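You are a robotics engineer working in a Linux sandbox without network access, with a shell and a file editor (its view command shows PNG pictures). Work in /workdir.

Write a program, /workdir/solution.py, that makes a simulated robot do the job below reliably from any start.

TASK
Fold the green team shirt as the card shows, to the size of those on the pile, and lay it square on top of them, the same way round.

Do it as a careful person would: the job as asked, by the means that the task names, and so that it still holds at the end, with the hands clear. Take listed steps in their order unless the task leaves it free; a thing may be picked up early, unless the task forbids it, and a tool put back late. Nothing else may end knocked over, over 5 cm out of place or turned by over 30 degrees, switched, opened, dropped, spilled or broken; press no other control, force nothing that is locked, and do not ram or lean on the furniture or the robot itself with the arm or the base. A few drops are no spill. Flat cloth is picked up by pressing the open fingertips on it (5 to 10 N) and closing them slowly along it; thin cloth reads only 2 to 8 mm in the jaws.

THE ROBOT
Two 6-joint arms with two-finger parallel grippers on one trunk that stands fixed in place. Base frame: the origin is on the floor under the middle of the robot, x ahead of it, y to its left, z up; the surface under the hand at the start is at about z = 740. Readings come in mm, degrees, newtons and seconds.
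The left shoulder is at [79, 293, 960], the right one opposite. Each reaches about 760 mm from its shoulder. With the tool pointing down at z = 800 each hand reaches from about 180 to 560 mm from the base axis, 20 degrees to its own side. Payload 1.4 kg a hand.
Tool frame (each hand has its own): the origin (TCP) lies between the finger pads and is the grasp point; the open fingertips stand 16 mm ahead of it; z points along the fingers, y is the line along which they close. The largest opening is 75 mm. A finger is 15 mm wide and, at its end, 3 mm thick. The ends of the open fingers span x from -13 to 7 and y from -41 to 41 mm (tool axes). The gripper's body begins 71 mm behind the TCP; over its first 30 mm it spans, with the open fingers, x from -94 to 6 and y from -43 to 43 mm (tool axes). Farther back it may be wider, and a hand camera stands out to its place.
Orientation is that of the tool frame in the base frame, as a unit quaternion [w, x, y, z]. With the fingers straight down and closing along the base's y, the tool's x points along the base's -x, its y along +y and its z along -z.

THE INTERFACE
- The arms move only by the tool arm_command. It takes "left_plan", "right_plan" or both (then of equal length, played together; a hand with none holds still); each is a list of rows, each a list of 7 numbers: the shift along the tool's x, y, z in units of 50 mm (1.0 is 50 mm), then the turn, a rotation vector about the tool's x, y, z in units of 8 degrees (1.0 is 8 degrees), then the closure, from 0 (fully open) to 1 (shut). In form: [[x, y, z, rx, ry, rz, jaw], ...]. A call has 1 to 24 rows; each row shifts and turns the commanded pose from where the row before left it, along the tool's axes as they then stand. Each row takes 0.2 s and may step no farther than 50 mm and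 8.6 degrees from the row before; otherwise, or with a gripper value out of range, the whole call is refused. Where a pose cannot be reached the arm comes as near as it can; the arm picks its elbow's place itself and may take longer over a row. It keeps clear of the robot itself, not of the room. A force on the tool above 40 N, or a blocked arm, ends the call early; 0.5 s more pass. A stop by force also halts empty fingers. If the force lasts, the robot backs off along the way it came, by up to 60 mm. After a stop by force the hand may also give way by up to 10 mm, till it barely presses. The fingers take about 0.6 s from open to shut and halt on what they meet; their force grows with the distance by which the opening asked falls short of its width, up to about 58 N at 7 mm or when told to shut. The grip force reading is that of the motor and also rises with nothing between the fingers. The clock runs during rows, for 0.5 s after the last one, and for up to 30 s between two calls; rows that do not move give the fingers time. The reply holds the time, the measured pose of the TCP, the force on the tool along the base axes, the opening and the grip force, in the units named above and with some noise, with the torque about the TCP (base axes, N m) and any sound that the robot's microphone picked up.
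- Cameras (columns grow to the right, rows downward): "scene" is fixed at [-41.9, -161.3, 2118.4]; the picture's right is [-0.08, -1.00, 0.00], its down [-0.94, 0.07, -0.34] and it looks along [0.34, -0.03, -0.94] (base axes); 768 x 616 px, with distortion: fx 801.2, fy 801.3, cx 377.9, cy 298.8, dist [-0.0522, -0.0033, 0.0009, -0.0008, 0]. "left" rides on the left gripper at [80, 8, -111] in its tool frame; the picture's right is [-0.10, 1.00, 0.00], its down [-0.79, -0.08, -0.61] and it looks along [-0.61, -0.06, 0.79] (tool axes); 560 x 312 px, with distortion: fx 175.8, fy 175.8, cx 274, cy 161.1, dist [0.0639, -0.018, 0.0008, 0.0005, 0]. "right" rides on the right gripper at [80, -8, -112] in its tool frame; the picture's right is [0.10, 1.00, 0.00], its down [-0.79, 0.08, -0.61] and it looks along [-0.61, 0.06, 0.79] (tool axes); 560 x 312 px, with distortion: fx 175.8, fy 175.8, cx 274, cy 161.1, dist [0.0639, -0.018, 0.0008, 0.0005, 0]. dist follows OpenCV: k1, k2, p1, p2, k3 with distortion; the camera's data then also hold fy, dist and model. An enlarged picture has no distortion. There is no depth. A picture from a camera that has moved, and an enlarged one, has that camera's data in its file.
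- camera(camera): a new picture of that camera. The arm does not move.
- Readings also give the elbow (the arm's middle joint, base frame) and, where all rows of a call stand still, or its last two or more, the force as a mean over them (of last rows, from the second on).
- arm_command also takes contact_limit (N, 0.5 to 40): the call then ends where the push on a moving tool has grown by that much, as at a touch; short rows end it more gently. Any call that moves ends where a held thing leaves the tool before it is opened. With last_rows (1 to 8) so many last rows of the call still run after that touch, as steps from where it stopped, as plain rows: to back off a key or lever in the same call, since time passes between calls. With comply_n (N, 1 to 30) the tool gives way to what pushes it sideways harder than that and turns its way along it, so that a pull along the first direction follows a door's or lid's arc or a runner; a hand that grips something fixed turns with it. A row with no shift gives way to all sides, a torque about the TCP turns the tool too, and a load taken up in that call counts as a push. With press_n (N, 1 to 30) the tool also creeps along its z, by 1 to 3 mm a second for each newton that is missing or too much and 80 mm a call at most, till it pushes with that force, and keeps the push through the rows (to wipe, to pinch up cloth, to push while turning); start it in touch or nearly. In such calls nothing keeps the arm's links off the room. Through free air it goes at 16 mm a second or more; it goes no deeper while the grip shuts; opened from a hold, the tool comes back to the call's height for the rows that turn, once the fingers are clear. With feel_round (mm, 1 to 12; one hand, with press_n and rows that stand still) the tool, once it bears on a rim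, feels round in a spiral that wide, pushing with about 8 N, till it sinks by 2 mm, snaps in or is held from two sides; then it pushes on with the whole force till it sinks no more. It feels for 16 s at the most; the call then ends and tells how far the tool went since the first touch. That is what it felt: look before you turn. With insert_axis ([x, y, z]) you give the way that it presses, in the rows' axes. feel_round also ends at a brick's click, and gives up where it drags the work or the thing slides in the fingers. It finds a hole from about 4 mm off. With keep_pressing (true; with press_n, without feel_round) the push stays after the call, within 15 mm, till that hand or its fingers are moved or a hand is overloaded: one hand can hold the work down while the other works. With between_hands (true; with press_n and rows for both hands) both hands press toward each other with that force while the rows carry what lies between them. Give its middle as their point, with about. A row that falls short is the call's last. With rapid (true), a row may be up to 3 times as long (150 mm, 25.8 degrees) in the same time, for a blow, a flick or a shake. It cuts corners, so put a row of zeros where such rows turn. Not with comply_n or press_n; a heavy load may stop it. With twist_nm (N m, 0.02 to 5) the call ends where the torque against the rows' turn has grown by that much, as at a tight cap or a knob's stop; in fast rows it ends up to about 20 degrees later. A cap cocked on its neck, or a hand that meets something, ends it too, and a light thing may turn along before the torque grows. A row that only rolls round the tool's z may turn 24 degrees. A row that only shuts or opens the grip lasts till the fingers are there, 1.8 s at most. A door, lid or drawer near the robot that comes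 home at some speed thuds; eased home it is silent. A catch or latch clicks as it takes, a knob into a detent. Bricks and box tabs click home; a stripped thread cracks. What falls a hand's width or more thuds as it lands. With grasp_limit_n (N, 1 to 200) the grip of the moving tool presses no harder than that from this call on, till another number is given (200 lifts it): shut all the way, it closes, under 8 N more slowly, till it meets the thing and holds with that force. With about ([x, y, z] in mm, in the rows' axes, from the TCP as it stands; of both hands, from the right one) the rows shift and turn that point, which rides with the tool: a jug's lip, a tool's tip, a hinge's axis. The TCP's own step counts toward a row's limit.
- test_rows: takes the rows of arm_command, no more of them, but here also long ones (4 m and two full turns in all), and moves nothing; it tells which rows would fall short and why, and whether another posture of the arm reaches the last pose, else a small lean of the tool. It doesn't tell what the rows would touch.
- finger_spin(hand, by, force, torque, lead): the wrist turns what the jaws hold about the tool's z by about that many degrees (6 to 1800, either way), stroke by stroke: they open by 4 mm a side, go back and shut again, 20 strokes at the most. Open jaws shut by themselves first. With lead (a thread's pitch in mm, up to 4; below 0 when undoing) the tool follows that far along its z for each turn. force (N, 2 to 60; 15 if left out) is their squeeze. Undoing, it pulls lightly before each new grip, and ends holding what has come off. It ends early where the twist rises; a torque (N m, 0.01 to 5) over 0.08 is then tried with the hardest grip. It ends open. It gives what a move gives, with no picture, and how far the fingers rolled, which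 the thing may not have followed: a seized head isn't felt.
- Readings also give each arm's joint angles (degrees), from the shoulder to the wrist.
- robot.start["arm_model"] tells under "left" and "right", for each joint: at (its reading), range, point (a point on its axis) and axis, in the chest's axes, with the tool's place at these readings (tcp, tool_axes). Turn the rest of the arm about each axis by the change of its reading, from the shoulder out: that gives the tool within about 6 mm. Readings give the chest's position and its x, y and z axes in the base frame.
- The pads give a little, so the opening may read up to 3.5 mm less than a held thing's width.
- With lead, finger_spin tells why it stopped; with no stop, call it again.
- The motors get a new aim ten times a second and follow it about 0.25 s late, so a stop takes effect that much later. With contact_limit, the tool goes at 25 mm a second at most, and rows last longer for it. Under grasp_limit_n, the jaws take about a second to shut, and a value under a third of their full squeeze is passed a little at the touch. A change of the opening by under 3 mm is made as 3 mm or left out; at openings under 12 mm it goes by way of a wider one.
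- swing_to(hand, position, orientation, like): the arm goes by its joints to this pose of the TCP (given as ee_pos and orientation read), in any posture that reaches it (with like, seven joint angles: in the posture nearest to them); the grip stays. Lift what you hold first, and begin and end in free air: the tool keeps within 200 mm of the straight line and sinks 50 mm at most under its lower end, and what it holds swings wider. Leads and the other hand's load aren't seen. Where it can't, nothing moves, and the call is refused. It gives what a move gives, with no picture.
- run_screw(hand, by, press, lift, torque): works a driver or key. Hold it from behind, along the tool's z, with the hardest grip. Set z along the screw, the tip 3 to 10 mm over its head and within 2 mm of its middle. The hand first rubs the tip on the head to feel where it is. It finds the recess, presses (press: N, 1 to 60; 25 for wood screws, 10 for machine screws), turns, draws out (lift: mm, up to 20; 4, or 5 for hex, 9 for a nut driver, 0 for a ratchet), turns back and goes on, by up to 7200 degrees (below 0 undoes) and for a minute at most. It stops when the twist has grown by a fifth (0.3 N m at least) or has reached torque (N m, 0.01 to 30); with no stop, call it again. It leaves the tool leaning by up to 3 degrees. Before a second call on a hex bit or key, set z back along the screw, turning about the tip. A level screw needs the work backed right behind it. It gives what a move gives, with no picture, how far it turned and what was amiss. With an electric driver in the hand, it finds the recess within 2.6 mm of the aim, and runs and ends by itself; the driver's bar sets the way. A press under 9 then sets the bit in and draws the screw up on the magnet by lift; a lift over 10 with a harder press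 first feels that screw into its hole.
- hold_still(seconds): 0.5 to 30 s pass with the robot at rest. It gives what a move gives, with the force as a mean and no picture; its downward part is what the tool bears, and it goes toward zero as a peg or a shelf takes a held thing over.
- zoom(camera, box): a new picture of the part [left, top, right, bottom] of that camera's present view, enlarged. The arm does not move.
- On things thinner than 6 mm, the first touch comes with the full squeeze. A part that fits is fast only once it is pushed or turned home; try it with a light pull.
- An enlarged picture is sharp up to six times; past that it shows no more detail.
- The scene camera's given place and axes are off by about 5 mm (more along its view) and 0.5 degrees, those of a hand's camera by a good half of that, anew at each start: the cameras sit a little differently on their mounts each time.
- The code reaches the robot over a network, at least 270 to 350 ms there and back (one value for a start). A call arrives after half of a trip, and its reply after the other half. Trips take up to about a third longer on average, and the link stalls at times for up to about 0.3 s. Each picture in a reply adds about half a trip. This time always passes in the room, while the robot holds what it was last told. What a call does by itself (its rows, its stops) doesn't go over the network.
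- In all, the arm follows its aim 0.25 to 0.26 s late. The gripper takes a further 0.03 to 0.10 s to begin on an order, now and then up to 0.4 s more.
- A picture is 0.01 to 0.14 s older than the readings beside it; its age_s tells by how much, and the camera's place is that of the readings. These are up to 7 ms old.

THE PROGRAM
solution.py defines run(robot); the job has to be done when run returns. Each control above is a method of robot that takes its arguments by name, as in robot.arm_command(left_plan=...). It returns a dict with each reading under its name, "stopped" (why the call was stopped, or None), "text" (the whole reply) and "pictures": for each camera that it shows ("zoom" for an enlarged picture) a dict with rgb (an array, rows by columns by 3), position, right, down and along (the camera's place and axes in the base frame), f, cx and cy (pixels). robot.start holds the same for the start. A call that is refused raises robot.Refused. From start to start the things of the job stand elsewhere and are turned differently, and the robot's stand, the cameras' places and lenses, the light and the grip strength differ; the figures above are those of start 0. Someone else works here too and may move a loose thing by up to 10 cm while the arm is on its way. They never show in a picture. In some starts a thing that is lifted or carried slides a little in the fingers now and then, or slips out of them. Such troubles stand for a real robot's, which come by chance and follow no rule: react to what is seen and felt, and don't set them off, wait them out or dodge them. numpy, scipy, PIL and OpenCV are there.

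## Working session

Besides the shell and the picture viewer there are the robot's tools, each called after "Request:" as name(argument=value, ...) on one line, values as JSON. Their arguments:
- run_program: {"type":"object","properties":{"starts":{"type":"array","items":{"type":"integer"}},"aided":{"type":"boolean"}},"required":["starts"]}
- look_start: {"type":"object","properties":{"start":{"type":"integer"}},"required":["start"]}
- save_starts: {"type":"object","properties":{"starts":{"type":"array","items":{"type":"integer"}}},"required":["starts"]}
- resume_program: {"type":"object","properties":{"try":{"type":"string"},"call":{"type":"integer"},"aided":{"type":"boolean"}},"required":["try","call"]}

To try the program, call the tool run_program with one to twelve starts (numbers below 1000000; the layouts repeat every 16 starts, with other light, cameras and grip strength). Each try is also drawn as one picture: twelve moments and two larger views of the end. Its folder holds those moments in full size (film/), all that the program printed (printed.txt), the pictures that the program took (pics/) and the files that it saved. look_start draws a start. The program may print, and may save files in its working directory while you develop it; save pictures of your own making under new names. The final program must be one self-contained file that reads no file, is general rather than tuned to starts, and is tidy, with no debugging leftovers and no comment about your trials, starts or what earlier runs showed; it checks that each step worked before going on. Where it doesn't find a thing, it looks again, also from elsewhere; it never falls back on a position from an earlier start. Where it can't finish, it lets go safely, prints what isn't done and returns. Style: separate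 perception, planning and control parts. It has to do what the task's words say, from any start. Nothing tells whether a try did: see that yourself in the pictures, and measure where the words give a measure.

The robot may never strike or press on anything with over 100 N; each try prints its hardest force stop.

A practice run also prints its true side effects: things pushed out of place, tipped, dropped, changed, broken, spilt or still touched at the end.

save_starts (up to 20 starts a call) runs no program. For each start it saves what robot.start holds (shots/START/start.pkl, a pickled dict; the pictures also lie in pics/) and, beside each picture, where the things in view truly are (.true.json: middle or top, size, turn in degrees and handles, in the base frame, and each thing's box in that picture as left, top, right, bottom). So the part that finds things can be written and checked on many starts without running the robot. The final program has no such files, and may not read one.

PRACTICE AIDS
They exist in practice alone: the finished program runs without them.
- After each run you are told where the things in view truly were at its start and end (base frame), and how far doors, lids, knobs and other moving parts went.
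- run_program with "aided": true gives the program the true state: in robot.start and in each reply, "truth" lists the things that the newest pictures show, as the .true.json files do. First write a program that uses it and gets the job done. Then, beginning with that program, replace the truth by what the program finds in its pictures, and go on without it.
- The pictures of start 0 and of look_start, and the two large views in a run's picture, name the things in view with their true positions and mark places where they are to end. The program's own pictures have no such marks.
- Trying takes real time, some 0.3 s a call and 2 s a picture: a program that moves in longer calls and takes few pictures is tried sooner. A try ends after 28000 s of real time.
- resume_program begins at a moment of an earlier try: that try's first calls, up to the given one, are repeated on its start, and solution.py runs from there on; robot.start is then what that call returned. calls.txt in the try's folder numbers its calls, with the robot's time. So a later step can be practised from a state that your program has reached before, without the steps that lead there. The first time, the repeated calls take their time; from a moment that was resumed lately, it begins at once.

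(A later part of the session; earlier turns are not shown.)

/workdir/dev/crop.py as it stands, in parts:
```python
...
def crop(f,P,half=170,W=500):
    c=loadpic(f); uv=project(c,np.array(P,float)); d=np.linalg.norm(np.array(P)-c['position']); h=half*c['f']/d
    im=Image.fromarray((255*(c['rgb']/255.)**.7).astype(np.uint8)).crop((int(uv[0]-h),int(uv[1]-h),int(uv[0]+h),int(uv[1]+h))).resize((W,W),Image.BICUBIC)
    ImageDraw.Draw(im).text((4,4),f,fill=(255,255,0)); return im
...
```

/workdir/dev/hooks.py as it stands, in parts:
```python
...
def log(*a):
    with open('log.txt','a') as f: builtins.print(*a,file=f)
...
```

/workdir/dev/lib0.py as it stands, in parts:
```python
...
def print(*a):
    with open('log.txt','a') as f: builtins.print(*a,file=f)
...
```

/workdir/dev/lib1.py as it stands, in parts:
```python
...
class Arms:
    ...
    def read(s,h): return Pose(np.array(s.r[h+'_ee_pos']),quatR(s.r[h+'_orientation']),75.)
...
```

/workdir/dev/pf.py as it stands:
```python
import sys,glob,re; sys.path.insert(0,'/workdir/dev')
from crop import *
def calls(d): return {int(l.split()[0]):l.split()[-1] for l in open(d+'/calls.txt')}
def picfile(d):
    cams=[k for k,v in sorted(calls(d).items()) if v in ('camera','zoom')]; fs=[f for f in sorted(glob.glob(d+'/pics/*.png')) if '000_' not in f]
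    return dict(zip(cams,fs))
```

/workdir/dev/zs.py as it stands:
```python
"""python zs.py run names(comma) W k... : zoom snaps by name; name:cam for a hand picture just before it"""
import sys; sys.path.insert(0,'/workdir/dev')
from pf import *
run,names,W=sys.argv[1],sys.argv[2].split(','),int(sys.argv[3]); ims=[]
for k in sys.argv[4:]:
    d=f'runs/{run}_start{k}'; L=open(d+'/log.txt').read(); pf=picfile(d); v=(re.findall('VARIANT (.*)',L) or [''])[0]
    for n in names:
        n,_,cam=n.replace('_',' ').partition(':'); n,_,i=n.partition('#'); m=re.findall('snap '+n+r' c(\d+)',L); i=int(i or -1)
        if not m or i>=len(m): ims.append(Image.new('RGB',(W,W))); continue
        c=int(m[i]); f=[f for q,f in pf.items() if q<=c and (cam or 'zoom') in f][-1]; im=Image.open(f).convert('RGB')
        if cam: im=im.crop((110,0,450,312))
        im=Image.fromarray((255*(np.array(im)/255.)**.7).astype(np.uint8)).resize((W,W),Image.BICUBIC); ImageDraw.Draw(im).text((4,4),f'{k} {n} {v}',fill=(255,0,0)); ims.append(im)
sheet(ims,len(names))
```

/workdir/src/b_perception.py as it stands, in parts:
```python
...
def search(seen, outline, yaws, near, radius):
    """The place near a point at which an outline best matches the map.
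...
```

View /tmp/a.png

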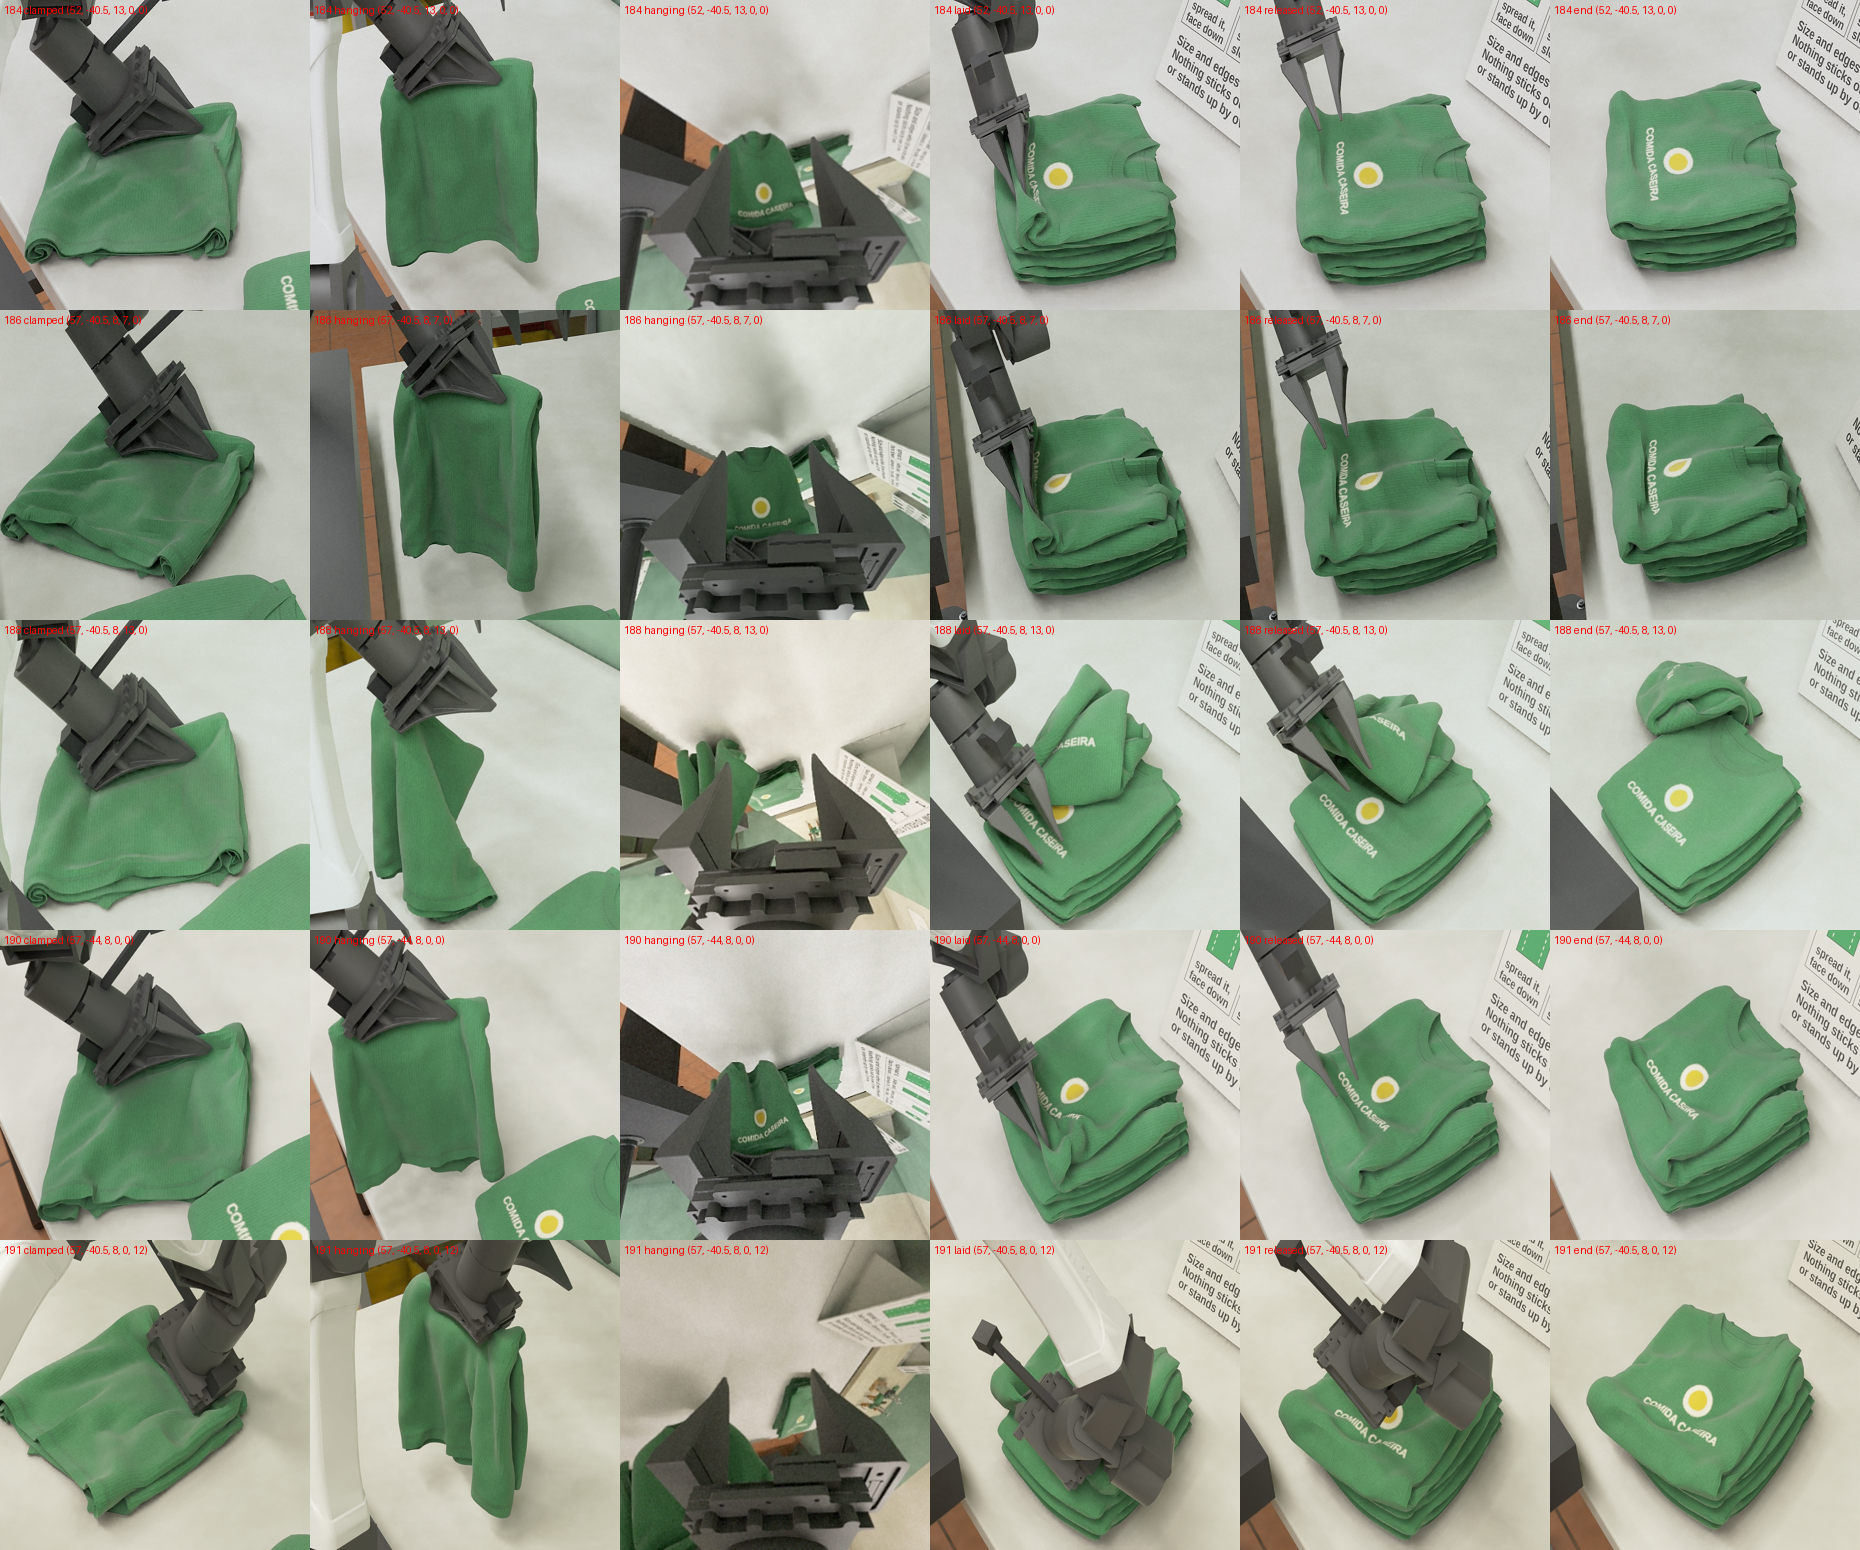

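```bash
cd /workdir; cat > dev/trace.py <<'E'
"""per step: neck and hem-centre offsets against the axis of the fold"""
import sys,re,numpy as np
run=sys.argv[1]
for k in sys.argv[2:]:
    L=open(f'runs/{run}_start{k}/log.txt').read().split('\n'); print('==',k,[l for l in L if 'VARIANT' in l][:1])
    for i,l in enumerate(L):
        m=re.search(r'own (\S+) top (\d+) corners (\S+)',l)
        if not m: continue
        name=(l.split(' c')[0].strip() if 'snap' in l else L[i-1].split()[0])[-12:]
        if name in('survey','find_spread','settled','released'): continue
        o=np.array(eval(m.group(1)),float); c=np.array(eval(m.group(3)),float)[:4]; n=o[4]; h=o[:2].mean(0); f=c[np.argsort(c[:,0])[:2]]; f=f[np.argsort(f[:,1])]
        if name=='hanging': print(f'  {name:12s} neck v {n[1]:4.0f} z {n[2]:4.0f} | hem v {h[1]:4.0f} {o[:2,1]} z {o[:2,2]} u {n[0]:.0f} {o[:2,0]}'); continue
        d=f[1]-f[0]; e=np.array([d[1],-d[0]])/np.hypot(*d[:2]); w=np.array([-e[1],e[0]]); fc=f.mean(0)[:2]; q=lambda p:np.array([(p[:2]-fc)@e,(p[:2]-fc)@w]).round().astype(int)
        print(f'  {name:12s} end {fc.round()} yaw {np.degrees(np.arctan2(e[1],e[0])):5.1f} w {np.hypot(*d[:2]):4.0f} | neck {q(n)} hem mid {q(h)} corners {q(o[0])} {q(o[1])} top {m.group(2)}')
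E
python dev/trace.py 014 176 177 181 184 186 190 191; grep -A1 "^survey" runs/014_start176/log.txt | cut -c1-200; grep -h "^find_strip" runs/014_start*/log.txt | cut -c1-110
```

```text
== 176 ['VARIANT (52, -39, 8, 0, 0)']
  find_strip   end [  4. -17.] yaw  -0.6 w  206 | neck [477   0] hem mid [ 7 -6] corners [  8 -97] [ 5 84] top 27
  nap hem laid end [269. -28.] yaw   3.4 w  205 | neck [221   3] hem mid [162  -7] corners [159 -97] [165  83] top 65
  nap hem free end [269. -28.] yaw   3.4 w  205 | neck [221   3] hem mid [228 -15] corners [224 -97] [232  66] top 39
  find_packet  end [-108.    3.] yaw   0.3 w  206 | neck [221   3] hem mid [228 -15] corners [224 -96] [232  66] top 39
  find_packet  end [-116.    0.] yaw   0.6 w  205 | neck [218   1] hem mid [228 -20] corners [ 225 -101] [231  61] top 37
  find_packet  end [-116.    4.] yaw   1.1 w  205 | neck [218   1] hem mid [229 -21] corners [ 225 -105] [232  62] top 36
  snap         end [-95.   8.] yaw  -7.9 w  190 | neck [192  29] hem mid [205   9] corners [214 -74] [195  92] top 42
  snap hanging end [56.  4.] yaw  -7.6 w  189 | neck [-10  13] hem mid [54  2] corners [ 53 -76] [55 80] top 271
  snap laid    end [-97.   2.] yaw  -5.4 w  190 | neck [185 -11] hem mid [191   7] corners [192 103] [190 -89] top 50
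  snap settled end [-97.   2.] yaw  -5.4 w  190 | neck [185 -11] hem mid [191   8] corners [191 104] [190 -89] top 50
  nap released end [-129.    4.] yaw  -5.2 w  198 | neck [218 -11] hem mid [224   8] corners [225 104] [222 -89] top 38
  snap end     end [-129.    4.] yaw  -5.2 w  198 | neck [218 -11] hem mid [224   8] corners [225 104] [222 -89] top 38
== 177 ['VARIANT (52, -42, 8, 0, 0)']
  find_strip   end [  0. -15.] yaw   0.8 w  220 | neck [476   1] hem mid [5 4] corners [  2 -91] [  7 100] top 38
  nap hem laid end [262. -12.] yaw   1.7 w  204 | neck [222   3] hem mid [165   4] corners [167 -92] [162  99] top 62
  nap hem free end [262. -12.] yaw   1.7 w  204 | neck [222   2] hem mid [223   5] corners [234 -88] [213  98] top 41
  find_packet  end [-106.    6.] yaw   1.1 w  204 | neck [222   2] hem mid [224   5] corners [234 -88] [213  97] top 42
  find_packet  end [-113.   -6.] yaw   2.3 w  203 | neck [218  -1] hem mid [223   1] corners [233 -91] [214  93] top 40
  find_packet  end [-118.    0.] yaw   0.8 w  203 | neck [220   0] hem mid [225   1] corners [233 -92] [216  94] top 37
  snap         end [-112.    3.] yaw  -2.9 w  180 | neck [208   9] hem mid [212  13] corners [226 -79] [199 104] top 42
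  snap hanging end [45.  6.] yaw  -4.5 w  177 | neck [-8 -2] hem mid [ 63 -15] corners [  68 -111] [59 82] top 264
  snap laid    end [-87.   4.] yaw  -4.6 w  202 | neck [210 -10] hem mid [186  32] corners [182 139] [191 -76] top 45
  snap settled end [-101.   16.] yaw  -6.3 w  199 | neck [210 -12] hem mid [186  27] corners [182 136] [190 -81] top 45
  nap released end [-124.   18.] yaw  -7.5 w  191 | neck [232  -7] hem mid [209  31] corners [203 140] [215 -78] top 42
  snap end     end [-124.   18.] yaw  -7.5 w  191 | neck [232  -7] hem mid [209  31] corners [203 140] [215 -78] top 42
== 181 ['VARIANT (52, -40.5, 4, 0, 0)']
  find_strip   end [  2. -32.] yaw   0.6 w  207 | neck [476  -6] hem mid [7 4] corners [  7 -87] [ 7 94] top 40
  nap hem laid end [256. -22.] yaw  -2.5 w  205 | neck [225   5] hem mid [168  -6] corners [172 -96] [165  85] top 63
  nap hem free end [255. -22.] yaw  -2.8 w  205 | neck [226   7] hem mid [212 -13] corners [214 -95] [211  69] top 49
  find_packet  end [-109.    1.] yaw  -0.6 w  206 | neck [227   7] hem mid [213 -12] corners [214 -94] [211  70] top 49
  find_packet  end [-114.    2.] yaw   1.4 w  204 | neck [224   6] hem mid [218 -16] corners [ 217 -101] [219  70] top 39
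  find_packet  end [-111.   -4.] yaw   3.9 w  203 | neck [223   3] hem mid [219 -17] corners [ 217 -104] [220  71] top 39
  snap         end [-99.   0.] yaw  -5.7 w  180 | neck [202  34] hem mid [201  13] corners [211 -74] [190  99] top 46
  snap hanging end [52.  4.] yaw  -8.2 w  175 | neck [ 7 37] hem mid [52 11] corners [ 58 -81] [ 46 103] top 272
  snap laid    end [-90.  -0.] yaw  -3.2 w  195 | neck [208 -47] hem mid [187   4] corners [196 113] [ 178 -105] top 51
  snap settled end [-103.   14.] yaw  -4.6 w  202 | neck [201 -60] hem mid [184  -3] corners [202 110] [ 166 -117] top 54
  nap released end [-121.   26.] yaw -15.9 w  197 | neck [230 -25] hem mid [202  26] corners [197 141] [206 -88] top 37
  snap end     end [-121.   26.] yaw -15.9 w  197 | neck [230 -25] hem mid [202  26] corners [197 141] [206 -88] top 37
== 184 ['VARIANT (52, -40.5, 13, 0, 0)']
  find_strip   end [  6. -27.] yaw  -0.0 w  218 | neck [475   1] hem mid [ 3 -4] corners [  3 -99] [ 3 91] top 26
  nap hem laid end [272. -42.] yaw   5.8 w  216 | neck [220   7] hem mid [165 -10] corners [ 158 -105] [171  84] top 58
  nap hem free end [272. -42.] yaw   5.8 w  216 | neck [220   6] hem mid [225  -6] corners [231 -92] [219  80] top 39
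  find_packet  end [-104.    0.] yaw   1.1 w  216 | neck [220   5] hem mid [225  -8] corners [230 -93] [219  78] top 39
  find_packet  end [-116.   -0.] yaw   1.8 w  217 | neck [215   3] hem mid [225 -11] corners [229 -95] [222  73] top 39
  find_packet  end [-116.    3.] yaw   2.1 w  216 | neck [217   4] hem mid [227 -14] corners [ 231 -104] [222  76] top 37
  snap         end [-108.    2.] yaw   1.8 w  186 | neck [206   8] hem mid [215  -8] corners [221 -97] [209  80] top 39
  snap hanging end [44.  8.] yaw  -0.9 w  189 | neck [-11  11] hem mid [62 -6] corners [ 55 -87] [69 76] top 267
  snap laid    end [-92.  -4.] yaw  -3.7 w  202 | neck [193 -17] hem mid [186  14] corners [194 111] [179 -83] top 52
  snap settled end [-92.  -4.] yaw  -4.0 w  201 | neck [194 -16] hem mid [187  15] corners [194 111] [180 -82] top 52
  nap released end [-122.   -0.] yaw  -8.1 w  205 | neck [224  -1] hem mid [216  29] corners [216 127] [215 -69] top 42
  snap end     end [-122.   -0.] yaw  -8.1 w  205 | neck [224  -1] hem mid [216  29] corners [216 127] [215 -69] top 42
== 186 ['VARIANT (57, -40.5, 8, 7, 0)']
  find_strip   end [ 12. -24.] yaw  -0.3 w  227 | neck [477  -1] hem mid [4 1] corners [   4 -104] [  5 106] top 36
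  nap hem laid end [282. -41.] yaw   6.4 w  223 | neck [219   0] hem mid [156  -8] corners [ 152 -111] [160  96] top 60
  nap hem free end [281. -41.] yaw   6.7 w  224 | neck [219  -2] hem mid [230  -4] corners [239 -88] [221  80] top 48
  find_packet  end [-93.  -2.] yaw   0.5 w  223 | neck [219  -1] hem mid [230  -5] corners [239 -89] [221  80] top 48
  find_packet  end [-125.    6.] yaw  -0.5 w  225 | neck [214   1] hem mid [235   1] corners [240 -85] [230  87] top 39
  find_packet  end [-124.    8.] yaw   0.3 w  224 | neck [217   0] hem mid [237  -4] corners [242 -93] [233  86] top 39
  snap         end [-108.    8.] yaw   0.3 w  197 | neck [199  -1] hem mid [219  -5] corners [223 -95] [215  85] top 42
  snap hanging end [42. 11.] yaw  -3.8 w  196 | neck [ 0 -2] hem mid [61  0] corners [ 61 -88] [61 87] top 272
  snap laid    end [-94.  -3.] yaw  -1.4 w  206 | neck [190 -25] hem mid [189  23] corners [191 142] [187 -96] top 55
  snap settled end [-94.  -3.] yaw  -1.4 w  206 | neck [190 -25] hem mid [189  22] corners [191 141] [187 -96] top 56
  nap released end [-117.    0.] yaw  -5.9 w  215 | neck [216 -12] hem mid [210  35] corners [202 153] [218 -84] top 42
  snap end     end [-117.    0.] yaw  -5.9 w  215 | neck [216 -12] hem mid [210  35] corners [202 153] [218 -84] top 42
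== 190 ['VARIANT (57, -44, 8, 0, 0)']
  find_strip   end [  8. -19.] yaw   0.8 w  218 | neck [474  -7] hem mid [4 2] corners [  1 -86] [ 6 91] top 41
  nap hem laid end [271. -14.] yaw   1.1 w  202 | neck [220   2] hem mid [165  -4] corners [ 159 -100] [171  92] top 55
  nap hem free end [271. -14.] yaw   1.1 w  202 | neck [220   2] hem mid [229   9] corners [236 -73] [223  91] top 41
  find_packet  end [-104.    4.] yaw  -0.6 w  203 | neck [220   2] hem mid [229   9] corners [236 -73] [223  91] top 41
  find_packet  end [-117.   11.] yaw   0.6 w  202 | neck [215  -1] hem mid [228   6] corners [234 -73] [222  85] top 40
  find_packet  end [-114.   20.] yaw  -0.3 w  201 | neck [217  -3] hem mid [229   0] corners [236 -81] [222  82] top 39
  snap         end [-99.  12.] yaw   1.2 w  195 | neck [200  -4] hem mid [211   1] corners [214 -81] [208  82] top 47
  snap hanging end [46.  7.] yaw   2.8 w  186 | neck [ 39 -18] hem mid [ 59 -16] corners [  50 -106] [67 74] top 266
  snap laid    end [-86.   1.] yaw   3.1 w  206 | neck [201  13] hem mid [184  -5] corners [181  87] [186 -97] top 47
  snap settled end [-86.   0.] yaw   3.4 w  205 | neck [201  13] hem mid [184  -5] corners [182  87] [186 -98] top 47
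  nap released end [-98.   2.] yaw   0.3 w  209 | neck [214  22] hem mid [197   4] corners [190  96] [203 -88] top 49
  snap end     end [-98.   2.] yaw   0.3 w  209 | neck [214  22] hem mid [197   4] corners [190  96] [203 -88] top 49
== 191 ['VARIANT (57, -40.5, 8, 0, 12)']
  find_strip   end [ 18. -36.] yaw   1.3 w  225 | neck [475  -3] hem mid [4 0] corners [  -1 -101] [  9 101] top 29
  nap hem laid end [286. -44.] yaw   4.8 w  226 | neck [221  17] hem mid [162   1] corners [166 -95] [157  97] top 71
  nap hem free end [286. -44.] yaw   5.3 w  226 | neck [221  15] hem mid [230  -6] corners [231 -98] [230  87] top 35
  find_packet  end [-90.   5.] yaw   1.3 w  226 | neck [221  16] hem mid [230  -6] corners [231 -98] [229  87] top 35
  find_packet  end [-132.    4.] yaw   0.8 w  223 | neck [221  14] hem mid [228  -8] corners [228 -98] [229  81] top 34
  snap         end [-118.   10.] yaw  -5.7 w  192 | neck [201  31] hem mid [212   9] corners [220 -81] [204  99] top 44
  snap hanging end [ 28. -12.] yaw   3.8 w  195 | neck [ 7 11] hem mid [ 65 -19] corners [  68 -111] [61 73] top 271
  snap laid    end [-74.  10.] yaw  -0.6 w  205 | neck [189   1] hem mid [177  14] corners [171  97] [183 -70] top 53
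  snap settled end [-74.  10.] yaw  -0.6 w  205 | neck [189   1] hem mid [177  14] corners [171  97] [183 -70] top 52
  nap released end [-104.    6.] yaw   4.3 w  215 | neck [219 -13] hem mid [207  -1] corners [209  81] [206 -84] top 39
  snap end     end [-104.    6.] yaw   4.3 w  215 | neck [219 -13] hem mid [207  -1] corners [209  81] [206 -84] top 39
survey c0-28 cpu 1.8 -> x 235, y 61, turned 0.6 z 740
    true own [[4,-180,2],[5,185,3],[392,275,3],[390,-273,3],[488,1,2]] top 7 corners [[5,185,3],[4,-180,2],[390,-273,3],[392,275,3],[488,1,2]] top 7
find_strip c38-45 cpu 0.2 -> x 239, y 84, turned 0.7 size [ 84.4  76.4 122.9 126.7] doubt [0.5 5.7 0.4] suppor
find_strip c38-45 cpu 0.2 -> x 266, y 141, turned -1.9 size [ 94.1  84.5 130.4 106.7] doubt [0.6 7.4 0.4] supp
find_strip c38-45 cpu 0.2 -> x 249, y 80, turned 2.7 size [ 79.6  69.2 143.2 138.4] doubt [0.5 6.8 0.4] suppor
find_strip c38-45 cpu 0.2 -> x 216, y 30, turned 12.2 size [ 78.2  71.8 134.2 130.8] doubt [1.2 6.1 0.5] suppo
find_strip c44-51 cpu 0.2 -> x 240, y 158, turned 3.1 size [ 74.8  68.8 134.2 129.1] doubt [0.6 7.  0.4] suppo
find_strip c44-51 cpu 0.2 -> x 240, y 77, turned -5.6 size [ 98.3  77.2 134.3 132.4] doubt [0.8 5.6 0.4] suppo
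find_strip c38-45 cpu 0.2 -> x 279, y 78, turned 3.4 size [ 81.9  71.8 138.4 134.7] doubt [0.7 7.4 0.5] suppor
find_strip c38-45 cpu 0.2 -> x 292, y 215, turned -12.2 size [ 97.3  84.9 128.3 113.3] doubt [1.4 5.6 0.4] sup
find_strip c38-45 cpu 0.2 -> x 253, y 18, turned 15.2 size [ 93.4  81.7 138.8 132.4] doubt [1.9 7.2 0.4] suppo
find_strip c38-45 cpu 0.2 -> x 283, y 37, turned 0.5 size [ 84.1  70.8 138.1 133.5] doubt [0.5 7.4 0.4] suppor
find_strip c44-51 cpu 0.2 -> x 269, y 138, turned 9.5 size [ 98.9  83.  126.1 105.2] doubt [1.5 8.4 0.4] suppo
find_strip c44-51 cpu 0.2 -> x 240, y 51, turned -0.3 size [ 77.8  67.5 146.4 138.6] doubt [0.6 7.5 0.4] suppo
```

```bash
cd /workdir; for k in 176 177 181 184 186 190 191; do echo "== $k"; grep "snap hanging" runs/014_start$k/log.txt | cut -c1-200;  sed -n '/snap clamped/,/snap laid/p' runs/014_start$k/log.txt | grep ' right n' | cut -c1-100; grep "^find_packet" runs/014_start$k/log.txt | tail -1 | cut -c1-80;  grep "  pile x" runs/014_start$k/log.txt | tail -1; done; python dev/zs.py 014 end 620 176 177 181 184 186 190; python - <<'E'
from PIL import Image
im=Image.open('/tmp/a.png'); W=620; M=Image.new('RGB',(3*W,2*W))
for i in range(6): M.paste(im.crop((0,i*W,W,i*W+W)),(i%3*W,i//3*W))
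M.save('/tmp/a.png')
E
```

```text
== 176
  snap hanging c90 own [[99,-78,37],[122,76,55],[95,-30,157],[82,49,149],[48,19,56]] top 271 corners [[125,-100,47],[143,96,60],[69,98,257],[44,-89,224],[48,19,56]] top 271
  c86 t=158.4 rt=1317 right n=14 room=20 at=[ 372.  -96. 1000.] [149. -40.   0.] err=[ 0.3 -0.4 -1.2
  c92 t=174.5 rt=1646 right n=19 room=8 at=[ 466. -403. 1059.] [ 81. -39. -17.] err=[ 0.5  3.3 -1.2]
  c93 t=179.0 rt=1742 right n=18 room=9 at=[ 239. -352.  843.] [ 78. -40. -16.] err=[8.8 0.7 2.8] F=
find_packet c70-74 cpu 0.2 -> x 367, y -5, turned -121.1 size [230.4 211. ] doub
    pile x 336, y -324, turned -12.6 z 803 | true x 334, y -324, turned -13.0
== 177
  snap hanging c89 own [[104,-110,39],[110,83,45],[88,-41,150],[74,29,132],[37,5,42]] top 264 corners [[129,-110,48],[130,101,49],[52,94,233],[38,-82,231],[37,5,42]] top 264
  c85 t=142.8 rt=1297 right n=14 room=22 at=[373. -78. 998.] [150. -40.   1.] err=[ 0.8  0.5 -2.8] F
  c91 t=157.6 rt=1625 right n=19 room=9 at=[ 600. -356. 1055.] [ 99. -39. -23.] err=[-0.5  3.6 -4.2]
  c92 t=162.0 rt=1726 right n=18 room=10 at=[ 366. -367.  842.] [ 93. -40. -16.] err=[6.6 4.  2.3] F
find_packet c69-73 cpu 0.1 -> x 364, y 13, turned -119.5 size [231.1 215.3] doub
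    pile x 453, y -315, turned 2.7 z 803 | true x 454, y -311, turned 3.0
== 181
  snap hanging c95 own [[97,-84,32],[112,100,51],[75,-33,128],[105,55,145],[64,40,31]] top 272 corners [[140,-84,66],[144,102,62],[64,91,251],[39,-82,230],[64,40,31]] top 272
  c91 t=161.3 rt=1325 right n=14 room=20 at=[369. -82. 999.] [148. -40.   1.] err=[ 0.   0.3 -1.3] F
  c97 t=176.3 rt=1555 right n=19 room=8 at=[ 454. -378. 1059.] [ 83. -40. -17.] err=[-0.9  1.9 -0.6]
  c98 t=181.0 rt=1652 right n=18 room=9 at=[ 226. -335.  844.] [ 81. -40. -16.] err=[ 7.6 -0.9  3.8]
find_packet c75-79 cpu 0.1 -> x 365, y 9, turned -121.8 size [231.6 218.9] doubt
    pile x 323, y -302, turned -10.8 z 803 | true x 323, y -308, turned -10.0
== 184
  snap hanging c89 own [[97,-80,34],[114,82,52],[84,-25,150],[80,37,136],[33,19,52]] top 267 corners [[116,-99,51],[141,96,56],[45,102,244],[42,-87,223],[33,19,52]] top 267
  c85 t=152.2 rt=1348 right n=14 room=14 at=[370. -83. 999.] [146. -40.   0.] err=[ 3.4 -0.9 -2.1] F
  c91 t=168.2 rt=1633 right n=19 room=8 at=[ 544. -451. 1057.] [ 72. -40. -35.] err=[-0.1  1.9 -0.8]
  c92 t=172.7 rt=1725 right n=18 room=9 at=[ 331. -368.  841.] [ 68. -40. -16.] err=[ 5.4 -1.9  1.4]
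find_packet c69-73 cpu 0.1 -> x 367, y 9, turned -124.0 size [232.4 219.1] doubt
    pile x 434, y -354, turned -21.6 z 803 | true x 434, y -356, turned -22.0
== 186
  snap hanging c89 own [[98,-81,37],[109,94,45],[79,-30,158],[84,38,156],[42,9,58]] top 272 corners [[127,-89,61],[125,112,49],[49,109,247],[36,-87,241],[42,9,58]] top 272
  c85 t=149.2 rt=1320 right n=14 room=16 at=[ 353. -125.  999.] [140. -40.   1.] err=[ 1.4 -2.2 -1.6
  c91 t=164.4 rt=1734 right n=19 room=8 at=[ 500. -399. 1059.] [ 95. -39. -11.] err=[ 0.2  0.2 -0.9]
  c92 t=168.8 rt=1827 right n=18 room=9 at=[ 262. -407.  842.] [ 92. -40. -15.] err=[ 4.7 -2.   2.2]
find_packet c69-73 cpu 0.2 -> x 363, y -30, turned -130.2 size [237.4 227.2] dou
    pile x 352, y -351, turned 1.6 z 803 | true x 362, y -353, turned 2.0
== 190
  snap hanging c95 own [[102,-96,41],[110,84,44],[75,-31,157],[90,24,134],[86,-9,40]] top 266 corners [[134,-99,55],[130,97,49],[42,100,235],[51,-86,225],[86,-9,40]] top 266
  c91 t=170.2 rt=1433 right n=14 room=24 at=[374. -87. 999.] [149. -40.   0.] err=[ 1.  -1.1 -2. ] F
  c97 t=186.0 rt=1702 right n=19 room=8 at=[ 576. -332. 1056.] [ 93. -39. -23.] err=[-0.7 -0.1 -3. ]
  c98 t=190.5 rt=1796 right n=18 room=8 at=[ 341. -305.  842.] [ 84. -39. -16.] err=[7.5 2.1 1.6] F=
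find_packet c75-79 cpu 0.1 -> x 368, y 5, turned -120.8 size [231.4 221.7] doubt
    pile x 435, y -265, turned -5.9 z 803 | true x 439, y -268, turned -6.0
== 191
  snap hanging c90 own [[104,-119,54],[85,64,41],[71,-48,163],[66,8,162],[35,-1,58]] top 271 corners [[121,-119,72],[100,79,57],[22,85,239],[35,-110,253],[35,-1,58]] top 271
  c86 t=155.7 rt=1177 right n=14 room=8 at=[317.   3. 997.] [-74. -39.  -1.] err=[ 1.   0.7 -3.6] F=
  c92 t=172.4 rt=1476 right n=19 room=9 at=[ 481. -368. 1059.] [-91. -39.  29.] err=[0.3 2.9 0.3] F=
  c93 t=176.9 rt=1576 right n=18 room=8 at=[ 245. -414.  843.] [-80. -40.  16.] err=[6.  1.5 3.1] F=
find_packet c70-74 cpu 0.2 -> x 403, y -39, turned -173.4 size [227.8 235. ] dou
    pile x 344, y -449, turned 10.4 z 803 | true x 361, y -452, turned 11.0
```

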